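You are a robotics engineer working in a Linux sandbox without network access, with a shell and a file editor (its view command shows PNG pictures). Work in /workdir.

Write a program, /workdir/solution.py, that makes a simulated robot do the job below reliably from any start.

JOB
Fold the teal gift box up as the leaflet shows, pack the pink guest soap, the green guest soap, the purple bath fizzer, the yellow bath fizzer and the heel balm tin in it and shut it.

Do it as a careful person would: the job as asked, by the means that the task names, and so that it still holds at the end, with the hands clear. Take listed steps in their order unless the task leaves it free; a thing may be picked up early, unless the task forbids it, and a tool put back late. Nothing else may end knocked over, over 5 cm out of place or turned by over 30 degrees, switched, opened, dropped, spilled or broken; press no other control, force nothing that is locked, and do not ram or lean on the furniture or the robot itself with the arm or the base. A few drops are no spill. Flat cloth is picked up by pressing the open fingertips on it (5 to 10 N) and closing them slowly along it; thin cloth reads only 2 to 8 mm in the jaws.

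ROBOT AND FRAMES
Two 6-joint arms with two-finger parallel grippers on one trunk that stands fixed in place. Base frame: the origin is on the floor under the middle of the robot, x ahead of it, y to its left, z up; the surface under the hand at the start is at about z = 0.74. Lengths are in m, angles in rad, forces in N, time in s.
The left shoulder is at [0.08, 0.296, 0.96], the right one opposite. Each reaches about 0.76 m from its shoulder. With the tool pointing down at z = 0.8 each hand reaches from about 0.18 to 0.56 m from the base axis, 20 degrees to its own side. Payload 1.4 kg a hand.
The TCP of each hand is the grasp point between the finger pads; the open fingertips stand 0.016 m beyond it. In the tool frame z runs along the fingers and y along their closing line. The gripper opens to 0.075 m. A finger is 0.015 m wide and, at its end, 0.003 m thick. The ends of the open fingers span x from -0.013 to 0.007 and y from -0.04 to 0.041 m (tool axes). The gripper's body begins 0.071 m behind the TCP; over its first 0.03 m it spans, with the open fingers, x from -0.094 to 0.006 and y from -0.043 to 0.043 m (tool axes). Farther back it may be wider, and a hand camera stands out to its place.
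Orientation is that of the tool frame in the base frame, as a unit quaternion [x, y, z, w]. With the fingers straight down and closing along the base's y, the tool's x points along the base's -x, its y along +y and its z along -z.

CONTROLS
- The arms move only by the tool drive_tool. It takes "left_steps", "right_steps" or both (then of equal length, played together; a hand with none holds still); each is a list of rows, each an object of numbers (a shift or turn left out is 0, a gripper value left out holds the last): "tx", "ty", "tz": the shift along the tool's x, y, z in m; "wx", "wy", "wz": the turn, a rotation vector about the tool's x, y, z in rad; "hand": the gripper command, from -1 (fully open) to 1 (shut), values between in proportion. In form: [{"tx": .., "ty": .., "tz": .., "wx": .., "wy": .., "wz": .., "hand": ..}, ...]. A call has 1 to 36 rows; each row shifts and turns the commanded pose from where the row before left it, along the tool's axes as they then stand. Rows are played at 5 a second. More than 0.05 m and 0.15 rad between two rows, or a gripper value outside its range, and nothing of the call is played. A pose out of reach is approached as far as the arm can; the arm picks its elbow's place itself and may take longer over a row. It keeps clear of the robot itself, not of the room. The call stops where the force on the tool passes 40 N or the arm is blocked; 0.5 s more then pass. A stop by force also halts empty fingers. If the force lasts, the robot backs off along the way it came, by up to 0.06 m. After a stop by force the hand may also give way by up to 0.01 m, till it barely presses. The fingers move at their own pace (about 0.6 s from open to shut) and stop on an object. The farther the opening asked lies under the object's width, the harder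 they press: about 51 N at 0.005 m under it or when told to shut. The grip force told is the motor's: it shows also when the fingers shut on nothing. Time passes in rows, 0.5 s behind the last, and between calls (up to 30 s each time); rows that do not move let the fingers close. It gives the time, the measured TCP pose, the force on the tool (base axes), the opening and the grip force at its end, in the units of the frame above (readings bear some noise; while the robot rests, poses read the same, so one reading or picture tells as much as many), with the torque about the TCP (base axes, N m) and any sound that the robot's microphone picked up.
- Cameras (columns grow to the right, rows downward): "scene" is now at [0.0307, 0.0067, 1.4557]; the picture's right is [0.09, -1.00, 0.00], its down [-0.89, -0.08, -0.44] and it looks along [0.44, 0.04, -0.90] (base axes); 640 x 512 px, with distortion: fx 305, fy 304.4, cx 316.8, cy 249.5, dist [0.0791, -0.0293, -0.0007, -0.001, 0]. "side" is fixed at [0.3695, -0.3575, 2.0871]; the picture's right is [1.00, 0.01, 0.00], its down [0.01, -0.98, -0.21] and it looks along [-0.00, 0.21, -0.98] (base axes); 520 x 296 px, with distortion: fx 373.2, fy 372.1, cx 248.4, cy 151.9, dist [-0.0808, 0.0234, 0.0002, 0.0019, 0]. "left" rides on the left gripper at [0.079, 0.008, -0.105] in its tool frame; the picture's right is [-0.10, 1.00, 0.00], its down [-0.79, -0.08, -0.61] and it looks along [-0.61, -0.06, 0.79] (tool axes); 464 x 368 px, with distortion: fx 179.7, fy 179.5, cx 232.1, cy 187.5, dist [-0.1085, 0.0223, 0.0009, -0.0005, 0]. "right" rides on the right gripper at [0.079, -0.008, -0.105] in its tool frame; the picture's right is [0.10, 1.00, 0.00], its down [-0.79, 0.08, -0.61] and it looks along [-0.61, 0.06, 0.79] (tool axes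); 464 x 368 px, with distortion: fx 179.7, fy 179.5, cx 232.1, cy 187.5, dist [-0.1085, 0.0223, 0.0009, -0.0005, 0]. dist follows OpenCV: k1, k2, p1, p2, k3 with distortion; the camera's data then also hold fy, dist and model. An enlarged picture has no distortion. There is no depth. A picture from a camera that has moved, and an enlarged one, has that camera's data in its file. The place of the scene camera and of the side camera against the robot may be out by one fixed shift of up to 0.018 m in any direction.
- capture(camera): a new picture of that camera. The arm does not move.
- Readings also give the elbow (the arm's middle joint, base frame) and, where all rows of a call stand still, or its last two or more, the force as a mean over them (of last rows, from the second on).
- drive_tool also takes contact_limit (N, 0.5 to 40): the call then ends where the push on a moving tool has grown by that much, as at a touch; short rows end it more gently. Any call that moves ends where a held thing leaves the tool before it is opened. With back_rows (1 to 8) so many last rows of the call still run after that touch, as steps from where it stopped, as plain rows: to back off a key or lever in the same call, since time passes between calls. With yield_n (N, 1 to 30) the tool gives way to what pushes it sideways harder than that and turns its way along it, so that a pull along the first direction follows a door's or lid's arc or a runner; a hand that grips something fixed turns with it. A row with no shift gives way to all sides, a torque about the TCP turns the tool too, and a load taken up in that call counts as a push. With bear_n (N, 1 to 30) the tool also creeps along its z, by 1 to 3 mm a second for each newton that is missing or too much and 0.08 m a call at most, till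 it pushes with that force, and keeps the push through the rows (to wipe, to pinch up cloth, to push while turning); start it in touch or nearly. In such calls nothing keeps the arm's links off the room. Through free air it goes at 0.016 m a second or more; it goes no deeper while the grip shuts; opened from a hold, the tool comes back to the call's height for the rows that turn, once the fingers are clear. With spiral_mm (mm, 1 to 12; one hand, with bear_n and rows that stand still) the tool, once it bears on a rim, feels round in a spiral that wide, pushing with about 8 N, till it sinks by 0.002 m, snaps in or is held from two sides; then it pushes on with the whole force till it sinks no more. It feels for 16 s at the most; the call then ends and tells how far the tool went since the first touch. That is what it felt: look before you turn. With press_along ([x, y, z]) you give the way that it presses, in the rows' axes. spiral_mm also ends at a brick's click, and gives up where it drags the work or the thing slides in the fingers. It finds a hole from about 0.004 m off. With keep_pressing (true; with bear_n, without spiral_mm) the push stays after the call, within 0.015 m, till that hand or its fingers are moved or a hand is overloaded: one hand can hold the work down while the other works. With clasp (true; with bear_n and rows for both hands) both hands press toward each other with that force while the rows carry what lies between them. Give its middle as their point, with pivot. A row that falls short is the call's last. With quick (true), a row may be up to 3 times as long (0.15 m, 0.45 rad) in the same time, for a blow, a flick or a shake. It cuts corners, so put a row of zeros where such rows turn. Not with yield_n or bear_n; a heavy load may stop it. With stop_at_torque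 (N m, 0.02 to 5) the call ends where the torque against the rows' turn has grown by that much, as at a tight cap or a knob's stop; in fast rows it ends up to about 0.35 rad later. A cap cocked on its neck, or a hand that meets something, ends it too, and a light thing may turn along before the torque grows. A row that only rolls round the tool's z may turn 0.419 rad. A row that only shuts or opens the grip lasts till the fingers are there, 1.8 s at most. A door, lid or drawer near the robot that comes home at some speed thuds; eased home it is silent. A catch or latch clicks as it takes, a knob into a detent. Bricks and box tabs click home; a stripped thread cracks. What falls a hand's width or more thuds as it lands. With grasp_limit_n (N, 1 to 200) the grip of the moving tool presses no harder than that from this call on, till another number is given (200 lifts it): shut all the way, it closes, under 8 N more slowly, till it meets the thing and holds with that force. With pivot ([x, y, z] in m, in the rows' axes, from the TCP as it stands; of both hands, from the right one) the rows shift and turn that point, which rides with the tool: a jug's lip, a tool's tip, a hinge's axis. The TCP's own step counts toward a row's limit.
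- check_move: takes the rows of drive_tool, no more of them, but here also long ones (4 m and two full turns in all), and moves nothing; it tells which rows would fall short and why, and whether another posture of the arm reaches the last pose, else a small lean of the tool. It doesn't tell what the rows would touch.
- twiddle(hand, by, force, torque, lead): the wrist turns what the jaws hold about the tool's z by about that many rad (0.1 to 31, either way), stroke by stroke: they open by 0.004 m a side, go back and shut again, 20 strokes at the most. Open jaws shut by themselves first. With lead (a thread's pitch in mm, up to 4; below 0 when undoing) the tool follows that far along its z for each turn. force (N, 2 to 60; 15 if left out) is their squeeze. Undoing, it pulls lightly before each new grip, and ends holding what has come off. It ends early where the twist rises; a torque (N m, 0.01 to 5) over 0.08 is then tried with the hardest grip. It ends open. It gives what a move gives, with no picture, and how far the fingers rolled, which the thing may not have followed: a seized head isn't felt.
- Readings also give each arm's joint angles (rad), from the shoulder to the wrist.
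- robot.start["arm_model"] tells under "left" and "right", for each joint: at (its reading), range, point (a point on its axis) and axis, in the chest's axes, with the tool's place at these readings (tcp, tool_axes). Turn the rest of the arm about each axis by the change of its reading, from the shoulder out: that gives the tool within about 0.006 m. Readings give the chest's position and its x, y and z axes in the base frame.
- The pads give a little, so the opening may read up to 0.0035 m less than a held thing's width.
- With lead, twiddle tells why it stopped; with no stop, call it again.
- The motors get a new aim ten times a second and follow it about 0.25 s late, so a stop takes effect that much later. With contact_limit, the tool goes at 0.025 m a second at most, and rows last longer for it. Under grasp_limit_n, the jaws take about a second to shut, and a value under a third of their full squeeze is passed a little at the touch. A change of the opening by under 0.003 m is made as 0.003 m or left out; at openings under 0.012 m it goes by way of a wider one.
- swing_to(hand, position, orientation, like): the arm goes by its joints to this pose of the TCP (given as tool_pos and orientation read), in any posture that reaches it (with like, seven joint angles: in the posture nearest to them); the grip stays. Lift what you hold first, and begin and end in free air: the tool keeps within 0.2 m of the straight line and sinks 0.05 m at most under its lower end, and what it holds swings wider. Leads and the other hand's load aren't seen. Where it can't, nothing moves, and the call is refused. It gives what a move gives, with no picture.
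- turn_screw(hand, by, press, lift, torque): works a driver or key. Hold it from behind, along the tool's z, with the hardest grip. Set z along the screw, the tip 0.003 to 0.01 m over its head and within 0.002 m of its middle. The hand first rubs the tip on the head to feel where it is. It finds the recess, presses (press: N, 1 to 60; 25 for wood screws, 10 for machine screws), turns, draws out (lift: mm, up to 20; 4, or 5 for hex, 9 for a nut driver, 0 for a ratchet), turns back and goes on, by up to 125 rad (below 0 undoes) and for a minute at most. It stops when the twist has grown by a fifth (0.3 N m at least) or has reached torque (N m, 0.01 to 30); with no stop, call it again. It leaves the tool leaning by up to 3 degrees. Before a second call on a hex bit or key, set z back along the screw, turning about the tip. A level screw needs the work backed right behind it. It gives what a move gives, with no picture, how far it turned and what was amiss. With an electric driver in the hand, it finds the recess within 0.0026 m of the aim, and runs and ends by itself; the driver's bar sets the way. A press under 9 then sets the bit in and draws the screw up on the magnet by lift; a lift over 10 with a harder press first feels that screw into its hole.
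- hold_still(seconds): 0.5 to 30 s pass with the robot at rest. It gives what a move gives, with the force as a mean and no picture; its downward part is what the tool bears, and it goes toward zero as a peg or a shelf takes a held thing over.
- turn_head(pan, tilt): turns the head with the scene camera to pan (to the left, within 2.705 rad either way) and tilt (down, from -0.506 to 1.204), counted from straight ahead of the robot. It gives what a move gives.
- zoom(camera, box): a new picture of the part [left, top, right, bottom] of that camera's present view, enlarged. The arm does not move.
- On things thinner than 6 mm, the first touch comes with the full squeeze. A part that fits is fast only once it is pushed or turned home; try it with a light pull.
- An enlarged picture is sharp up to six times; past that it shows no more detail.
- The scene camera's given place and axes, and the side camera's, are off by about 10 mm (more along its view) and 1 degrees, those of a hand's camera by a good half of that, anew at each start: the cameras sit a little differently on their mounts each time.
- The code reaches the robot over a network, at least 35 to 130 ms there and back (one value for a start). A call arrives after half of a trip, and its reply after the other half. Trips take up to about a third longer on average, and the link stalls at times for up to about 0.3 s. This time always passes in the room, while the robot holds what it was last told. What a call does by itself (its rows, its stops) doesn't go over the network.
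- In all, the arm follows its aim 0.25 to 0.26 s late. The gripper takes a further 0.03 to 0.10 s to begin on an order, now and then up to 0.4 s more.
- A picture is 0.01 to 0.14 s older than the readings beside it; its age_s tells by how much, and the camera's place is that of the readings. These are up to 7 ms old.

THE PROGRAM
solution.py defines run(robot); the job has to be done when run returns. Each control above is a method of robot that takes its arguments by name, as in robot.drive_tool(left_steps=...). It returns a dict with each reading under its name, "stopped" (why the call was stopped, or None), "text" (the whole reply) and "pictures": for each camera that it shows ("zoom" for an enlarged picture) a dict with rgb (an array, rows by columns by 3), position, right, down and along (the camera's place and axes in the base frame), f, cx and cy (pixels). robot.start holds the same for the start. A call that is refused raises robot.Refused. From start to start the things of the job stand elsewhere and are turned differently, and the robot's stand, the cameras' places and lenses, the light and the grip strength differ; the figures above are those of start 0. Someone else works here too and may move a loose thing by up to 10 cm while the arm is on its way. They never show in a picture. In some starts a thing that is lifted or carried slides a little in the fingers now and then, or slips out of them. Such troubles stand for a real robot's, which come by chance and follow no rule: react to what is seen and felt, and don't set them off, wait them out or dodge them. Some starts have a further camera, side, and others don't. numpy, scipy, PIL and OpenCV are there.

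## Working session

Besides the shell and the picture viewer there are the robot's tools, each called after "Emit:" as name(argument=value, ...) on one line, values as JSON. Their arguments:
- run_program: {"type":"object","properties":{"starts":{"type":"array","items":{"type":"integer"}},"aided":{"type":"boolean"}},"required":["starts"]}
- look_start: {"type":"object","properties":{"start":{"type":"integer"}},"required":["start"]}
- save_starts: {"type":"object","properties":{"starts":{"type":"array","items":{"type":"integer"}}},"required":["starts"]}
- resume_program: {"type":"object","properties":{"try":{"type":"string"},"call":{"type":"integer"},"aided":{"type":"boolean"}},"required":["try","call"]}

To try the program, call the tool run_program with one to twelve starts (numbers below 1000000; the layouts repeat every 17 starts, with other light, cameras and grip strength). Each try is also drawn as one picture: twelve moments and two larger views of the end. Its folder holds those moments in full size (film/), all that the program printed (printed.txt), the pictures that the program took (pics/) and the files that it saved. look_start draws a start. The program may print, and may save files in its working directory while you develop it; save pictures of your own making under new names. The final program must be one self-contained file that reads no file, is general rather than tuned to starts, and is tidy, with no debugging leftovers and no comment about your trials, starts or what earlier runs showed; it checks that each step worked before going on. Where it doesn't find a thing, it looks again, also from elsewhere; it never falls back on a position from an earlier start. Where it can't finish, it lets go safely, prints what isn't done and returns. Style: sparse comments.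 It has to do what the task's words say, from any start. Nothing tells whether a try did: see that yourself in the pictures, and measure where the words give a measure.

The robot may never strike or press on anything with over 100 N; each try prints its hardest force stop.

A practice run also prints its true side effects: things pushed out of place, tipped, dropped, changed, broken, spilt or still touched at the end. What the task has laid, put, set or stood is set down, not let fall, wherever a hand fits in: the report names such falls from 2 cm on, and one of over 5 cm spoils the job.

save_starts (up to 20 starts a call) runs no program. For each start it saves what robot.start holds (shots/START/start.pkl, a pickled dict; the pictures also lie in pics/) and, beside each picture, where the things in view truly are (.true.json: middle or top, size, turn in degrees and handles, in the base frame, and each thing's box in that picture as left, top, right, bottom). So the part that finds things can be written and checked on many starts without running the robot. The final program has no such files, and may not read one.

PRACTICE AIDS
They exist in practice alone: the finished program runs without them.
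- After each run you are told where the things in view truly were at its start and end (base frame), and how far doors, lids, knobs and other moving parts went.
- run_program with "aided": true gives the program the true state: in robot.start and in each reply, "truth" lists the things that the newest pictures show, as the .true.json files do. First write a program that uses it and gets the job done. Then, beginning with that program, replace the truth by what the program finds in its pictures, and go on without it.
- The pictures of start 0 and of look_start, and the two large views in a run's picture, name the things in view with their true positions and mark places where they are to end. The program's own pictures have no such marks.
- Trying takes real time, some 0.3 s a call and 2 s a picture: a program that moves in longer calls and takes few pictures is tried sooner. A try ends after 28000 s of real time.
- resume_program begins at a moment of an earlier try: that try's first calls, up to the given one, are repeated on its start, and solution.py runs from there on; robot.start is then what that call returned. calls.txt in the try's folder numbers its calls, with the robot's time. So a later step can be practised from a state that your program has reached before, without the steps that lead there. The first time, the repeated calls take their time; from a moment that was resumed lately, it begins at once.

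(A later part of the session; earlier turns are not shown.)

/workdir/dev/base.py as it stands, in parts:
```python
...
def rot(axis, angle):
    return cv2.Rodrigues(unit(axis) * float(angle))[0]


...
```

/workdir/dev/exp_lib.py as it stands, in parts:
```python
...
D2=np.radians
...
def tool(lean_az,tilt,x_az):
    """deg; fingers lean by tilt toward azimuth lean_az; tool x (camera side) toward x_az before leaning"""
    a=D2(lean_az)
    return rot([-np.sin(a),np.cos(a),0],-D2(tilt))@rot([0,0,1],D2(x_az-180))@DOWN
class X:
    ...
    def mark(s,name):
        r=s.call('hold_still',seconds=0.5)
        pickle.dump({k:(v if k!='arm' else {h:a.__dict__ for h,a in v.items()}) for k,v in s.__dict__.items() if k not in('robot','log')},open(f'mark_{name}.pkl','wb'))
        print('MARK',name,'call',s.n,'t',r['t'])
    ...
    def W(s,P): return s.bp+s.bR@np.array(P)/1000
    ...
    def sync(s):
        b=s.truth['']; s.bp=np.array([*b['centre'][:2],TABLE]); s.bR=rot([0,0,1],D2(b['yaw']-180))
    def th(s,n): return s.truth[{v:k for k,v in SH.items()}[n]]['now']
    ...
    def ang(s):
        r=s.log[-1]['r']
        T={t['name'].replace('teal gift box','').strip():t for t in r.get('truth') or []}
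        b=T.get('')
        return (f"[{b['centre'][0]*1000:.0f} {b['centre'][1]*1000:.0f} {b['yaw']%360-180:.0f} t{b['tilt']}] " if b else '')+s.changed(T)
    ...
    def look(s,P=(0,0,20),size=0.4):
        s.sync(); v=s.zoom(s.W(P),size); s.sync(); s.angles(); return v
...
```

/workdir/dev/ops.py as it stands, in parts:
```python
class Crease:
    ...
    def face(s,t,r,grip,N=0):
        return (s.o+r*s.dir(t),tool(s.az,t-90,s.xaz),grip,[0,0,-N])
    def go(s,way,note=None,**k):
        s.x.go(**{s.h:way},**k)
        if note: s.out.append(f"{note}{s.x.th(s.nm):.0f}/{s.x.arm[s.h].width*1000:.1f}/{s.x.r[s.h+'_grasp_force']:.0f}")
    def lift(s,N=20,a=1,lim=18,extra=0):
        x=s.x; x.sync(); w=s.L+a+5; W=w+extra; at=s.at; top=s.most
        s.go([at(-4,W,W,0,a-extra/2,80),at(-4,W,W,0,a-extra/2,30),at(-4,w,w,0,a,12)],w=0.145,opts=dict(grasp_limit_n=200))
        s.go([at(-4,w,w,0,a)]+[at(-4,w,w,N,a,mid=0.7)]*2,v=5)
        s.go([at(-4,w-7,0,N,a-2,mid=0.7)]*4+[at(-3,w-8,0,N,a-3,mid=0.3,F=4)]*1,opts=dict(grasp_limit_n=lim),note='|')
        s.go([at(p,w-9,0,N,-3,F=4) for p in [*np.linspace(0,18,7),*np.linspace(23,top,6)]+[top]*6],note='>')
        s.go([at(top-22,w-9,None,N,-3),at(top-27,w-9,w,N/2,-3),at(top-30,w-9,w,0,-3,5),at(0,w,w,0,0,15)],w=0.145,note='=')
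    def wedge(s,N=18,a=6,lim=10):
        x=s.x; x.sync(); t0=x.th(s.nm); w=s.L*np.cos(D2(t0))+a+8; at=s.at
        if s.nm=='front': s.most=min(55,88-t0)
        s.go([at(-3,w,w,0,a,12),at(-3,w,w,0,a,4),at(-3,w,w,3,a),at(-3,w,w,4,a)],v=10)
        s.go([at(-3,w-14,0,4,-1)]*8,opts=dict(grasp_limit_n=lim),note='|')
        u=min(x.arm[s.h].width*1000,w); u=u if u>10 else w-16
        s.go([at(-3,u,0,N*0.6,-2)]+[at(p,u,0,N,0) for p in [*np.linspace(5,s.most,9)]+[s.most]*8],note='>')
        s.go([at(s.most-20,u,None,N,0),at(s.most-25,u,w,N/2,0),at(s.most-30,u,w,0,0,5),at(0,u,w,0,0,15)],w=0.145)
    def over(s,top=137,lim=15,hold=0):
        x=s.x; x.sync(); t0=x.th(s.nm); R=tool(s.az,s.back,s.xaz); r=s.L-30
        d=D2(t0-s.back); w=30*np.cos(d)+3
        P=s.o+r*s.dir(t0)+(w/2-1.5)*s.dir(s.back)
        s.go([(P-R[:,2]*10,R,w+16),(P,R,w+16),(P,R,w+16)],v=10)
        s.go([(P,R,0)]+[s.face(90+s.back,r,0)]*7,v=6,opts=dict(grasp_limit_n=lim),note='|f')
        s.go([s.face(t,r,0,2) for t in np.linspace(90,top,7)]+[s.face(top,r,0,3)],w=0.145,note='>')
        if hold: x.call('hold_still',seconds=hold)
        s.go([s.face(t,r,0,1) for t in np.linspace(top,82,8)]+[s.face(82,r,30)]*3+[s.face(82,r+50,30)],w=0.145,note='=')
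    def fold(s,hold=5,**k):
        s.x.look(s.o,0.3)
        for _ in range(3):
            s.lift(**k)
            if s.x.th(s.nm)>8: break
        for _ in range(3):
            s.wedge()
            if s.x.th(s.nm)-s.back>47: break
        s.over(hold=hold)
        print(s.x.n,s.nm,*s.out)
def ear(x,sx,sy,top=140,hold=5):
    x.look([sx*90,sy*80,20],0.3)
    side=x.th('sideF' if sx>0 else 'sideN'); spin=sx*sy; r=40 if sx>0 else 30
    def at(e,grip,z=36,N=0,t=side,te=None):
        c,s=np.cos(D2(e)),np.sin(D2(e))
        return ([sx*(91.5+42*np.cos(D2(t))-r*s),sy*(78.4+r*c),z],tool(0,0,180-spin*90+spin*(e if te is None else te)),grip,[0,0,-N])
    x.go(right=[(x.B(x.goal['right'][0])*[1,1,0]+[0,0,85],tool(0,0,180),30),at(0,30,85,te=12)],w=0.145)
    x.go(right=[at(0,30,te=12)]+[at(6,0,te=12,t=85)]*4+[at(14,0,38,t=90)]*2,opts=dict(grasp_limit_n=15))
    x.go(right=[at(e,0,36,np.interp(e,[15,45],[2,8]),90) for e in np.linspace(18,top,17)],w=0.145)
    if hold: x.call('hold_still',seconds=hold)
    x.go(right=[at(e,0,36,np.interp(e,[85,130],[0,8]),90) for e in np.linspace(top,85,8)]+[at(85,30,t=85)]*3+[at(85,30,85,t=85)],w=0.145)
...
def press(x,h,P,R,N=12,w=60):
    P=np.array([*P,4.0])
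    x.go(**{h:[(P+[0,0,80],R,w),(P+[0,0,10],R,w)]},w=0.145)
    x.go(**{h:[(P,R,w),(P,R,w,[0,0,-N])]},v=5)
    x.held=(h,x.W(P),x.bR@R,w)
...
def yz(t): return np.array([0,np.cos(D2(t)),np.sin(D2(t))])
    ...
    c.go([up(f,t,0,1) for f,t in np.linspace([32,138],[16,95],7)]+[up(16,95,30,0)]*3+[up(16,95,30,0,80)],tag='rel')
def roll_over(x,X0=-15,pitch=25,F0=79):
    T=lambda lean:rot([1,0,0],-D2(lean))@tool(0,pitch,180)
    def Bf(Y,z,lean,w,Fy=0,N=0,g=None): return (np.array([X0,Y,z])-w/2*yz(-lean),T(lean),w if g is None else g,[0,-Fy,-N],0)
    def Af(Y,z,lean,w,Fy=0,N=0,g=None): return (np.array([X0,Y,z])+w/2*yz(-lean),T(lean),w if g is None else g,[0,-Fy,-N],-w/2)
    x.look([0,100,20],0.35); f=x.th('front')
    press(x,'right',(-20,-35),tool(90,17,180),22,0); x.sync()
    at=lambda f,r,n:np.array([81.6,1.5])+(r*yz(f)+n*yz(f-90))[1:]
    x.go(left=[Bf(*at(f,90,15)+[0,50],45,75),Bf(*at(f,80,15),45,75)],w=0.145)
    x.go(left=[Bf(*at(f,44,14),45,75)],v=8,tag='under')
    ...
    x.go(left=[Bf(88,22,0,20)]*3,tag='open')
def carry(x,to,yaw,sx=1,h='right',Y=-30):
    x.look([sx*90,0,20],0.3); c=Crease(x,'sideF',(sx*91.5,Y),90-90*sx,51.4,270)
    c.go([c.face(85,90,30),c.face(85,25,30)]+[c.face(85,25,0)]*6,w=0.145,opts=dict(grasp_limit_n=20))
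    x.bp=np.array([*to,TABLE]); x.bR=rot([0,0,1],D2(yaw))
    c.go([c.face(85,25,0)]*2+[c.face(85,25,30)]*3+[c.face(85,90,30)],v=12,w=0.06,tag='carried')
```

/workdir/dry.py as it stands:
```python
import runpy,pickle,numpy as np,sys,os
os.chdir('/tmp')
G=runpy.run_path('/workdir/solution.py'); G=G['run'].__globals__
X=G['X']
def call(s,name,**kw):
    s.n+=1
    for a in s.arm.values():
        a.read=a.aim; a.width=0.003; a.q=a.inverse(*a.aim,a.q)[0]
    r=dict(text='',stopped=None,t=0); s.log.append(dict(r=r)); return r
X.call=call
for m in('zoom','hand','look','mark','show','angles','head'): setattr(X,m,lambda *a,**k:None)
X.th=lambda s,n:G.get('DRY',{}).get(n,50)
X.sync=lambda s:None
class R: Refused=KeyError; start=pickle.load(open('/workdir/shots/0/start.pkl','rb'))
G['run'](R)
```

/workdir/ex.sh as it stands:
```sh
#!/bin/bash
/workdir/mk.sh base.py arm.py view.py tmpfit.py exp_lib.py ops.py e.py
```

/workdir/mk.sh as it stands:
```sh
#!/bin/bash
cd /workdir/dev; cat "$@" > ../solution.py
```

```bash
cd /workdir; python - <<'E'
s=open('dev/ops.py').read()
i=s.index("        s.go([s.face(t,r,0,2) for t in np.linspace(90,top,7)]"); j=s.index("    def fold(")
s=s[:i]+'''        o=s.o.copy(); hx=x.W(o)[0]; d=x.bR.T@[1000*(min(hx,0.245)-hx if s.az==180 else max(hx,0.475)-hx if s.az==0 else 0),0,0]
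        def f(t,N):
            p=s.face(t,r,0,N); return (p[0]+d*np.interp(t,[90,top-8],[0,1]),*p[1:])
        s.go([f(t,np.interp(t,[90,130],[1,4])) for t in np.linspace(90,top,9)]+[f(top,4)],w=0.145,note='>')
        if hold: x.call('hold_still',seconds=hold)
        s.go([f(t,np.interp(t,[90,140],[0,2])) for t in np.linspace(top,88,9)]+[s.face(88,r,30)]*3+[s.face(88,r+50,30)],w=0.145,note='=')
'''+s[j:]
s=s.replace('def over(s,top=137,lim=15','def over(s,top=149,lim=20').replace('def ear(x,sx,sy,top=140','def ear(x,sx,sy,top=150').replace('t=85)','t=88)')
i=s.index('def roll_over'); j=s.index('def carry')
s=s[:i]+'''def roll_over(x,X0=-10,pitch=25,r=35):
    T=lambda lean:rot([1,0,0],-D2(lean))@tool(0,np.interp(lean,[30,55],[pitch,8]),180)
    def Af(f,t,i,lean,w,F=(0,0),n=2.5,r=r,g=None):
        P=np.array([X0,81.6,1.5])+50.8*yz(f)+7*yz(f+t)+r*yz(f+t+i)+n*yz(f+t+i-90)
        return (P+w/2*yz(-lean),T(lean),w if g is None else g,[0,*F],-w/2)
    x.look([0,100,20],0.35); i0=x.th('inner')+x.th('top')
    press(x,'right',(-20,-35),tool(90,17,180),22,0); x.sync()
    p=Af(0,0,i0,55,0,n=12,r=70)
    x.go(left=[(p[0]+[0,0,60],*p[1:]),p,Af(0,0,i0,55,0,n=10)],w=0.145,tag='under')
    x.smooth=True
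    for fs in((0,10,20,30,40),(50,60,70,80,90)):
        x.go(left=[Af(f,3,i0+min(f,10),55-f*0.2,np.interp(f,[20,70],[0,50]),3*yz(f+105)[1:],n=np.interp(f,[40,90],[4,2])) for f in fs],v=9,tag='raise')
    for t,i,lean,w,F in((8,62,30,50,(-3,-5)),(15,75,22,50,(-1,-8)),(35,77,16,48,(0,-9)),(55,78,12,40,(1,-9)),(70,79,8,30,(1,-8))):
        x.go(left=[Af(90,t,i,lean,w,F,n=1.5)],v=4,w=0.06,tag='roll')
    x.smooth=False
    x.call('zoom',camera='left',box=[110,90,354,284]); x.mark('half')
    x.go(left=[Af(90,80,80,4,22,(0,-7),1.5,g=0)]+[Af(90,90,90,0,10,(0,-6),1.5,g=0)]*6,v=3,opts=dict(grasp_limit_n=30),tag='squeeze')
    x.call('zoom',camera='left',box=[110,90,354,284]); x.mark('sq')
    x.go(left=[Af(90,90,90,0,24,n=8)]*4,tag='open')
'''+s[j:]
open('dev/ops.py','w').write(s)
E
cat > dev/e.py <<'E'
RESUME='028_start0/mark_a.pkl'
DRY=dict(inner=38,top=0)
def main(x):
    Crease(x,'sideF',(91.5,-20),0,51.4,270,most=55).fold()
    Crease(x,'sideN',(-91.5,-40),180,51.4,270,most=48,back=-12).fold()
    x.mark('sides')
    c=Crease(x,'inner',(0,139.4),90,50.7,180,most=55); x.look(c.o,0.3); c.lift(); c.wedge(); print(*c.out,x.ang())
    x.go(right=[([0,150,100],tool(0,0,180),30)])
    for sx,sy in((1,1),(-1,1),(1,-1),(-1,-1)): ear(x,sx,sy)
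    x.look(); x.mark('ears')
E
./ex.sh; python dry.py | grep '!!'
```

```text
(no output)
```

```bash
cd /workdir && ls dev && wc -l dev/*.py && cat dev/e.py
```

```text
arm.py
base.py
box.py
e.py
e1.py
e2.py
errfit.py
errfit2.py
exp_lib.py
flatfit.py
guardfit.py
kp.py
ops.py
reach.py
rect0.py
tmpfit.py
view.py
  137 dev/arm.py
   63 dev/base.py
   41 dev/box.py
   10 dev/e.py
   20 dev/e1.py
   43 dev/e2.py
   18 dev/errfit.py
   34 dev/errfit2.py
  148 dev/exp_lib.py
   74 dev/flatfit.py
   33 dev/guardfit.py
   19 dev/kp.py
  113 dev/ops.py
   26 dev/reach.py
   27 dev/rect0.py
   29 dev/tmpfit.py
   62 dev/view.py
  897 total
RESUME='028_start0/mark_a.pkl'
DRY=dict(inner=38,top=0)
def main(x):
    Crease(x,'sideF',(91.5,-20),0,51.4,270,most=55).fold()
    Crease(x,'sideN',(-91.5,-40),180,51.4,270,most=48,back=-12).fold()
    x.mark('sides')
    c=Crease(x,'inner',(0,139.4),90,50.7,180,most=55); x.look(c.o,0.3); c.lift(); c.wedge(); print(*c.out,x.ang())
    x.go(right=[([0,150,100],tool(0,0,180),30)])
    for sx,sy in((1,1),(-1,1),(1,-1),(-1,-1)): ear(x,sx,sy)
    x.look(); x.mark('ears')
```

```bash
cd /workdir && cat dev/ops.py dev/exp_lib.py
```

```text
class Crease:
    def __init__(s,x,nm,org,az,L,xaz,h='right',most=52,back=-10):
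        s.x,s.nm,s.az,s.L,s.xaz,s.h,s.most,s.back=x,nm,az,L,xaz,h,most,back
        s.o=np.array([*org,1.5]); s.e=np.array([np.cos(D2(az)),np.sin(D2(az)),0]); s.out=[]
    def dir(s,t): return s.e*np.cos(D2(t))+np.array([0,0,np.sin(D2(t))])
    def at(s,phi,w,grip,N,a,up=0,mid=0,F=0):
        R=tool(s.az,phi,s.xaz); d=w*s.dir(phi)
        return (s.o-a*s.e+[0,0,2.5+2.5*np.sin(D2(max(phi,0)))]+d/2-up*R[:,2],R,grip,[0,0,-N]-F*s.e,-np.sign(R[:,1]@d)*w/2*(1-mid))
    def face(s,t,r,grip,N=0):
        return (s.o+r*s.dir(t),tool(s.az,t-90,s.xaz),grip,[0,0,-N])
    def go(s,way,note=None,**k):
        s.x.go(**{s.h:way},**k)
        if note: s.out.append(f"{note}{s.x.th(s.nm):.0f}/{s.x.arm[s.h].width*1000:.1f}/{s.x.r[s.h+'_grasp_force']:.0f}")
    def lift(s,N=20,a=1,lim=18,extra=0):
        x=s.x; x.sync(); w=s.L+a+5; W=w+extra; at=s.at; top=s.most
        s.go([at(-4,W,W,0,a-extra/2,80),at(-4,W,W,0,a-extra/2,30),at(-4,w,w,0,a,12)],w=0.145,opts=dict(grasp_limit_n=200))
        s.go([at(-4,w,w,0,a)]+[at(-4,w,w,N,a,mid=0.7)]*2,v=5)
        s.go([at(-4,w-7,0,N,a-2,mid=0.7)]*4+[at(-3,w-8,0,N,a-3,mid=0.3,F=4)]*1,opts=dict(grasp_limit_n=lim),note='|')
        s.go([at(p,w-9,0,N,-3,F=4) for p in [*np.linspace(0,18,7),*np.linspace(23,top,6)]+[top]*6],note='>')
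        s.go([at(top-22,w-9,None,N,-3),at(top-27,w-9,w,N/2,-3),at(top-30,w-9,w,0,-3,5),at(0,w,w,0,0,15)],w=0.145,note='=')
    def wedge(s,N=18,a=6,lim=10):
        x=s.x; x.sync(); t0=x.th(s.nm); w=s.L*np.cos(D2(t0))+a+8; at=s.at
        if s.nm=='front': s.most=min(55,88-t0)
        s.go([at(-3,w,w,0,a,12),at(-3,w,w,0,a,4),at(-3,w,w,3,a),at(-3,w,w,4,a)],v=10)
        s.go([at(-3,w-14,0,4,-1)]*8,opts=dict(grasp_limit_n=lim),note='|')
        u=min(x.arm[s.h].width*1000,w); u=u if u>10 else w-16
        s.go([at(-3,u,0,N*0.6,-2)]+[at(p,u,0,N,0) for p in [*np.linspace(5,s.most,9)]+[s.most]*8],note='>')
        s.go([at(s.most-20,u,None,N,0),at(s.most-25,u,w,N/2,0),at(s.most-30,u,w,0,0,5),at(0,u,w,0,0,15)],w=0.145)
    def over(s,top=149,lim=20,hold=0):
        x=s.x; x.sync(); t0=x.th(s.nm); R=tool(s.az,s.back,s.xaz); r=s.L-30
        d=D2(t0-s.back); w=30*np.cos(d)+3
        P=s.o+r*s.dir(t0)+(w/2-1.5)*s.dir(s.back)
        s.go([(P-R[:,2]*10,R,w+16),(P,R,w+16),(P,R,w+16)],v=10)
        s.go([(P,R,0)]+[s.face(90+s.back,r,0)]*7,v=6,opts=dict(grasp_limit_n=lim),note='|f')
        o=s.o.copy(); hx=x.W(o)[0]; d=x.bR.T@[1000*(min(hx,0.245)-hx if s.az==180 else max(hx,0.475)-hx if s.az==0 else 0),0,0]
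        def f(t,N):
            p=s.face(t,r,0,N); return (p[0]+d*np.interp(t,[90,top-8],[0,1]),*p[1:])
        s.go([f(t,np.interp(t,[90,130],[1,4])) for t in np.linspace(90,top,9)]+[f(top,4)],w=0.145,note='>')
        if hold: x.call('hold_still',seconds=hold)
        s.go([f(t,np.interp(t,[90,140],[0,2])) for t in np.linspace(top,88,9)]+[s.face(88,r,30)]*3+[s.face(88,r+50,30)],w=0.145,note='=')
    def fold(s,hold=5,**k):
        s.x.look(s.o,0.3)
        for _ in range(3):
            s.lift(**k)
            if s.x.th(s.nm)>8: break
        for _ in range(3):
            s.wedge()
            if s.x.th(s.nm)-s.back>47: break
        s.over(hold=hold)
        print(s.x.n,s.nm,*s.out)
def ear(x,sx,sy,top=150,hold=5):
    x.look([sx*90,sy*80,20],0.3)
    side=x.th('sideF' if sx>0 else 'sideN'); spin=sx*sy; r=40 if sx>0 else 30
    def at(e,grip,z=36,N=0,t=side,te=None):
        c,s=np.cos(D2(e)),np.sin(D2(e))
        return ([sx*(91.5+42*np.cos(D2(t))-r*s),sy*(78.4+r*c),z],tool(0,0,180-spin*90+spin*(e if te is None else te)),grip,[0,0,-N])
    x.go(right=[(x.B(x.goal['right'][0])*[1,1,0]+[0,0,85],tool(0,0,180),30),at(0,30,85,te=12)],w=0.145)
    x.go(right=[at(0,30,te=12)]+[at(6,0,te=12,t=88)]*4+[at(14,0,38,t=90)]*2,opts=dict(grasp_limit_n=15))
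    x.go(right=[at(e,0,36,np.interp(e,[15,45],[2,8]),90) for e in np.linspace(18,top,17)],w=0.145)
    if hold: x.call('hold_still',seconds=hold)
    x.go(right=[at(e,0,36,np.interp(e,[85,130],[0,8]),90) for e in np.linspace(top,85,8)]+[at(85,30,t=88)]*3+[at(85,30,85,t=88)],w=0.145)
def shift(x,P,R,to,yaw,N=8):
    x.go(right=[(np.add(P,[0,0,75]),R,60),(np.add(P,[0,0,8]),R,60)])
    x.go(right=[(P,R,60),(P,R,60,[0,0,-N])],v=5)
    x.bp=np.array([*to,TABLE]); x.bR=rot([0,0,1],D2(yaw))
    x.go(right=[(P,R,60,[0,0,-N])]*2+[(P,R,60,[0,0,-N*k]) for k in(0.75,0.5,0.25,0)],v=8,w=0.04)
    x.go(right=[(np.add(P,[0,0,75]),R,60)],tag='shifted'); x.sync()

def press(x,h,P,R,N=12,w=60):
    P=np.array([*P,4.0])
    x.go(**{h:[(P+[0,0,80],R,w),(P+[0,0,10],R,w)]},w=0.145)
    x.go(**{h:[(P,R,w),(P,R,w,[0,0,-N])]},v=5)
    x.held=(h,x.W(P),x.bR@R,w)
def unpress(x):
    h,P,R,w=x.held
    x.go(world=True,**{h:[(P,R,w,[0,0,0]),(P+[0,0,0.01],R),(P+[0,0,0.09],R)]})
def yz(t): return np.array([0,np.cos(D2(t)),np.sin(D2(t))])
def front_over(x):
    c=Crease(x,'inner',(-10,137),90,50.7,180,back=-3); c.o[2]=4; x.look(c.o,0.3); r=28
    t0=x.th('inner')+x.th('top'); R=tool(90,-3,180); w=24*np.cos(D2(t0))+3
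    P=c.o+[0,2,-2]+(r-6)*c.dir(t0)+(w/2+1)*c.dir(0)
    c.go([(P+[0,0,70],R,w+20),(P+[0,0,12],R,w+20),(P,R,w+20),(P,R,w+20)],v=20,w=0.145)
    c.go([(P,R,0)]+[c.face(87,r-6,0,2)]*7,v=6,opts=dict(grasp_limit_n=20),tag='pinch')
    c.go([c.face(t,r-4,0,6) for t in [*np.linspace(90,138,8)]+[138]*18],w=0.145,tag='over')
    o=c.o.copy()
    def up(f,t,g,N,rr=r-4):
        c.o=o+54*(yz(f)-yz(0)); return c.face(t,rr,g,N)
    c.go([up(f,138,0,2) for f in [*np.linspace(0,32,6)]+[32]*15],tag='up')
    c.go([up(f,t,0,1) for f,t in np.linspace([32,138],[16,95],7)]+[up(16,95,30,0)]*3+[up(16,95,30,0,80)],tag='rel')
def roll_over(x,X0=-10,pitch=25,r=35):
    T=lambda lean:rot([1,0,0],-D2(lean))@tool(0,np.interp(lean,[30,55],[pitch,8]),180)
    def Af(f,t,i,lean,w,F=(0,0),n=2.5,r=r,g=None):
        P=np.array([X0,81.6,1.5])+50.8*yz(f)+7*yz(f+t)+r*yz(f+t+i)+n*yz(f+t+i-90)
        return (P+w/2*yz(-lean),T(lean),w if g is None else g,[0,*F],-w/2)
    x.look([0,100,20],0.35); i0=x.th('inner')+x.th('top')
    press(x,'right',(-20,-35),tool(90,17,180),22,0); x.sync()
    p=Af(0,0,i0,55,0,n=12,r=70)
    x.go(left=[(p[0]+[0,0,60],*p[1:]),p,Af(0,0,i0,55,0,n=10)],w=0.145,tag='under')
    x.smooth=True
    for fs in((0,10,20,30,40),(50,60,70,80,90)):
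        x.go(left=[Af(f,3,i0+min(f,10),55-f*0.2,np.interp(f,[20,70],[0,50]),3*yz(f+105)[1:],n=np.interp(f,[40,90],[4,2])) for f in fs],v=9,tag='raise')
    for t,i,lean,w,F in((8,62,30,50,(-3,-5)),(15,75,22,50,(-1,-8)),(35,77,16,48,(0,-9)),(55,78,12,40,(1,-9)),(70,79,8,30,(1,-8))):
        x.go(left=[Af(90,t,i,lean,w,F,n=1.5)],v=4,w=0.06,tag='roll')
    x.smooth=False
    x.call('zoom',camera='left',box=[110,90,354,284]); x.mark('half')
    x.go(left=[Af(90,80,80,4,22,(0,-7),1.5,g=0)]+[Af(90,90,90,0,10,(0,-6),1.5,g=0)]*6,v=3,opts=dict(grasp_limit_n=30),tag='squeeze')
    x.call('zoom',camera='left',box=[110,90,354,284]); x.mark('sq')
    x.go(left=[Af(90,90,90,0,24,n=8)]*4,tag='open')
def carry(x,to,yaw,sx=1,h='right',Y=-30):
    x.look([sx*90,0,20],0.3); c=Crease(x,'sideF',(sx*91.5,Y),90-90*sx,51.4,270)
    c.go([c.face(85,90,30),c.face(85,25,30)]+[c.face(85,25,0)]*6,w=0.145,opts=dict(grasp_limit_n=20))
    x.bp=np.array([*to,TABLE]); x.bR=rot([0,0,1],D2(yaw))
    c.go([c.face(85,25,0)]*2+[c.face(85,25,30)]*3+[c.face(85,90,30)],v=12,w=0.06,tag='carried')
import re, json, pickle, os, glob, time
np.set_printoptions(suppress=True,linewidth=200,precision=2)
D2=np.radians
SH={'front wall':'front','right side':'sideN','left side':'sideF','right front ear':'earFN','left front ear':'earFF','right back ear':'earBN','left back ear':'earBF','wall top':'top','inner wall':'inner','back wall':'back','lid':'lid','lid flap':'flap','right lid wing':'wingN','left lid wing':'wingF'}
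def tool(lean_az,tilt,x_az):
    """deg; fingers lean by tilt toward azimuth lean_az; tool x (camera side) toward x_az before leaning"""
    a=D2(lean_az)
    return rot([-np.sin(a),np.cos(a),0],-D2(tilt))@rot([0,0,1],D2(x_az-180))@DOWN
class X:
    def __init__(s, robot):
        s.robot=robot; s.r=robot.start; s.log=[]; s.n=0; s.truth={}
        s.arm={h:Arm(h,robot.start) for h in HANDS}
        s.goal={h:(a.tip,a.pose[1]) for h,a in s.arm.items()}
        s.scene_fix=np.zeros(6); s.side=robot.start['pictures'].get('side')
        s.note(s.r,'start',{}); s.sync()
    def note(s,r,name,kw):
        for t in r.get('truth') or []: s.truth[t['name'].replace('teal gift box','').strip()]=t
        s.log.append(dict(name=name,kw=kw,r=r,n=s.n,pose={h:a.pose for h,a in s.arm.items()},aim={h:a.aim for h,a in s.arm.items()}))
    def call(s,name,**kw):
        r=getattr(s.robot,name)(**kw); s.n+=1
        if 'left_tool_pos' in r:
            s.r=r
            for a in s.arm.values(): a.update(r)
        s.note(r,name,kw)
        return r
    def mark(s,name):
        r=s.call('hold_still',seconds=0.5)
        pickle.dump({k:(v if k!='arm' else {h:a.__dict__ for h,a in v.items()}) for k,v in s.__dict__.items() if k not in('robot','log')},open(f'mark_{name}.pkl','wb'))
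        print('MARK',name,'call',s.n,'t',r['t'])
    def extra(s,r):
        skip=('t:','left_','right_','chest','head pan','left joints allow','right joints allow')
        return ' | '.join(l for l in r['text'].split('\n') if not l.startswith(skip))
    def W(s,P): return s.bp+s.bR@np.array(P)/1000
    def B(s,p): return s.bR.T@(p-s.bp)*1000
    def show(s,h,tag=''):
        a=s.arm[h]
        I=lambda v:','.join(f'{e:.0f}' for e in v+0.0)
        print(f"#{s.n} {tag} {h[0]} {I(s.B(a.tip))} e={I(s.bR.T@(a.tip-s.goal[h][0])*1000)} F={I(s.bR.T@a.force)} w={a.width*1000:.1f}/{s.r[h+"_grasp_force"]:.0f}",s.ang(),s.extra(s.r)[:170])
    def rows(s,h,way,v,w):
        a=s.arm[h]; p,R=s.goal[h]; out=[]; q=a.q; bad={}
        f=a.__dict__.get('push',np.zeros(3)); off=a.__dict__.get('off',0)
        for P,Q,*g in way:
            G=a.__dict__.get('grip',75); a.grip=g[0] if g and g[0] is not None else G
            rv=rotvec(R.T@Q); F=s.bR@g[1] if len(g)>1 else np.zeros(3); O=g[2]/1000 if len(g)>2 else 0
            n=max(1,int(np.ceil(max(np.linalg.norm(P-p)/v,np.linalg.norm(rv)/w,np.linalg.norm(F-f)/3)-1e-6)))
            for k in range(1,n+1):
                Rk=R@turn(rv*k/n); pk=p+(P-p)*k/n
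                aim,q,miss=a.aim_for(pk-Rk@TIP,Rk,q,f+(F-f)*k/n,TIP+[0,off+(O-off)*k/n,0])
                if miss>bad.get('miss',(1e-3,))[0]: bad['miss']=(round(float(miss),4),np.round(s.B(pk)),q)
                hl=a.hull(a.inverse(*aim,q)[0]); o=s.arm['left' if h=='right' else 'right']
                gp=gap_to_trunk(hl),gap_between(hl,o.hull(o.inverse(*o.aim,o.q)[0]))
                if min(gp)<bad.get('gap',(0.002,))[0]: bad['gap']=(round(float(min(gp)),3),'trunk' if gp[0]<gp[1] else 'arm',np.round(s.B(pk)))
                out.append((aim,g[0] if g and (not s.smooth or g[0] is None) else G+(g[0]-G)*k/n if g else None))
            p,R,f,off=P,Q,F,O; a.push=F; a.off=O
        s.goal[h]=(p,R)
        for k,b in bad.items(): print('  !!',s.n,k,h,*b)
        return out
    def go(s,v=30,w=0.12,tag=None,opts={},world=False,**ways):
        if not world: ways={h:[(s.W(P),s.bR@Q,*g) for P,Q,*g in way] for h,way in ways.items()}
        else: ways={h:[(np.array(P,float),Q,*g) for P,Q,*g in way] for h,way in ways.items()}
        aims={h:s.rows(h,way,v/1000,w) for h,way in ways.items()}
        n=max(map(len,aims.values())); k=0
        for h in aims: aims[h]+=aims[h][-1:]*(n-len(aims[h]))
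        while k<n:
            rows={h:[] for h in aims}; idx=[]
            while k<n and len(idx)<36:
                d={h:np.r_[s.arm[h].aim[1].T@(aims[h][k][0][0]-s.arm[h].aim[0]),rotvec(s.arm[h].aim[1].T@aims[h][k][0][1])] for h in aims}
                part=min(1,1/max(1e-9,*(max(np.linalg.norm(e[:3])/0.048,np.linalg.norm(e[3:])/0.148) for e in d.values())))
                for h,e in d.items():
                    a=s.arm[h]; e=e*part; row=dict(zip(('tx','ty','tz','wx','wy','wz'),map(float,e)))
                    if aims[h][k][1] is not None: row['hand']=float(np.clip(1-2*aims[h][k][1]/75,-1,1))
                    rows[h].append(row); a.aim=a.aim[0]+a.aim[1]@e[:3],a.aim[1]@turn(e[3:])
                k+=part==1; idx.append(k)
            r=s.call('drive_tool',**{h+'_steps':rows[h] for h in rows},**opts)
            if r['stopped']:
                for h in HANDS:
                    if h not in aims: aims[h]=[(s.arm[h].aim,None)]*n
                    s.arm[h].aim=s.arm[h].read
                if 'left the tool' in r['stopped']:
                    k=idx[int(re.search(r'in row (\d+)',r['text'])[1])-1]; print('  (left tool)',k,n); continue
            if r['stopped'] or 'hand out of reach' in r['text']:
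                for h in rows:
                    s.show(h,tag); a=s.arm[h]; a.aim=a.read; a.push=np.zeros(3); s.goal[h]=(a.tip,a.pose[1])
                if s.strict: raise SystemExit
                return r
        for h in aims:
            if tag is not None or s.extra(r): s.show(h,tag)
        return r
    strict=True; smooth=False
    def sync(s):
        b=s.truth['']; s.bp=np.array([*b['centre'][:2],TABLE]); s.bR=rot([0,0,1],D2(b['yaw']-180))
    def th(s,n): return s.truth[{v:k for k,v in SH.items()}[n]]['now']
    def zoom(s,P,size=0.3,cam='scene'):
        v=View(s.cam if cam=='scene' else s.side)
        if cam=='scene': v.shift(s.scene_fix)
        u,w=v.project(P)[0][0]; half=size/2*v.f/((P-v.p)@v.R[:,2])
        H,W=v.rgb.shape[:2]; hv=half*H/W
        u=np.clip(u,half,W-half); w=np.clip(w,hv,H-hv)
        r=s.call('zoom',camera=cam,box=[int(u-half),int(w-hv),int(u+half),int(w+hv)])
        v=View(r['pictures']['zoom'])
        if cam=='scene': v.shift(s.scene_fix)
        s.log[-1]['fix']=v.moved
        return v
    def hand(s,h):
        v=View(s.call('capture',camera=h)['pictures'][h]); s.arm[h].place_camera(v); s.log[-1]['fix']=v.moved; return v
    def head(s,pan,tilt):
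        s.call('turn_head',pan=pan,tilt=tilt)
        s.cam=s.call('capture',camera='scene')['pictures']['scene']
    def angles(s): print('      ',s.ang())
    def ang(s):
        r=s.log[-1]['r']
        T={t['name'].replace('teal gift box','').strip():t for t in r.get('truth') or []}
        b=T.get('')
        return (f"[{b['centre'][0]*1000:.0f} {b['centre'][1]*1000:.0f} {b['yaw']%360-180:.0f} t{b['tilt']}] " if b else '')+s.changed(T)
    def changed(s,T):
        old=s.__dict__.setdefault('told',{}); new={SH[k]:t['now'] for k,t in sorted(T.items()) if 'now' in t and abs(t['now']-old.get(SH[k],0))>1.5}
        old.update(new); return ' '.join(f'{k}={v:.0f}' for k,v in new.items())
    def look(s,P=(0,0,20),size=0.4):
        s.sync(); v=s.zoom(s.W(P),size); s.sync(); s.angles(); return v
    def calibrate(x):
        x.go(world=True,left=[([0.3,0.35,0.95],DOWN)],right=[([0.3,-0.58,0.93],tool(0,0,135))],tag=None)
        x.head(-0.3,1.05)
        P,N=outline(); P=P@x.bR.T+x.bp+[0,0,0.003]; N=N@x.bR.T
        x.scene_fix=flatfit(x.zoom(x.W([0,-60,0]),0.7),P,N,(40,25,12,6,3,3))[0]
        poses=dict(right=[([0,-100,120],tool(0,0,200),75),([-60,-200,70],tool(0,25,250),0),([80,-200,70],tool(0,0,110),0),([90,-20,70],tool(90,20,200),0),([-80,0,60],tool(0,30,270),0),([0,90,70],tool(90,30,270),0),([40,0,70],tool(180,10,150),0)],
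                   left=[([0,100,100],tool(-45,10,135),75),([-80,90,70],tool(0,25,90),0),([60,90,70],tool(-90,30,180),0),([0,0,70],tool(-60,35,200),0),([-30,20,70],tool(-50,30,60),0),([0,170,70],tool(0,0,200),0)])
        for h in ('right','left'):
            a=x.arm[h]
            for k,ps in enumerate(poses[h]):
                x.go(**{h:[ps,ps]},tag=None)
                if k==0:
                    v=View(x.call('zoom',camera=h,box=[140,115,324,235])['pictures']['zoom'])
                    t=fingertips(v); a.learn_seat(v,t); print(t.ravel(),a.error[-6:])
                v=x.hand(h); pre=v.moved.copy()
                y,cov,n,res=flatfit(v,P,N)
                a.learn(a.camera_basis(v),y,cov+np.diag([0.0007**2]*3+[0.003**2]*3))
                print(h,n,round(res,2),(y-pre)[:3]*1000,np.degrees(y-pre)[3:])
            if h=='right': x.go(right=[([-30,-250,150],tool(0,0,180))],tag=None)
        x.mark('cal')
def run(robot):
    if RESUME:
        x=X.__new__(X); x.__dict__.update(pickle.load(open('/workdir/runs/'+RESUME,'rb'))); x.robot=robot; x.log=[]
        for h in HANDS:
            a=Arm.__new__(Arm); a.__dict__.update(x.arm[h]); x.arm[h]=a
    else: x=X(robot)
    try: main(x)
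    except SystemExit: print('ABORT')
    finally: pickle.dump(x.log,open('log.pkl','wb'))
```

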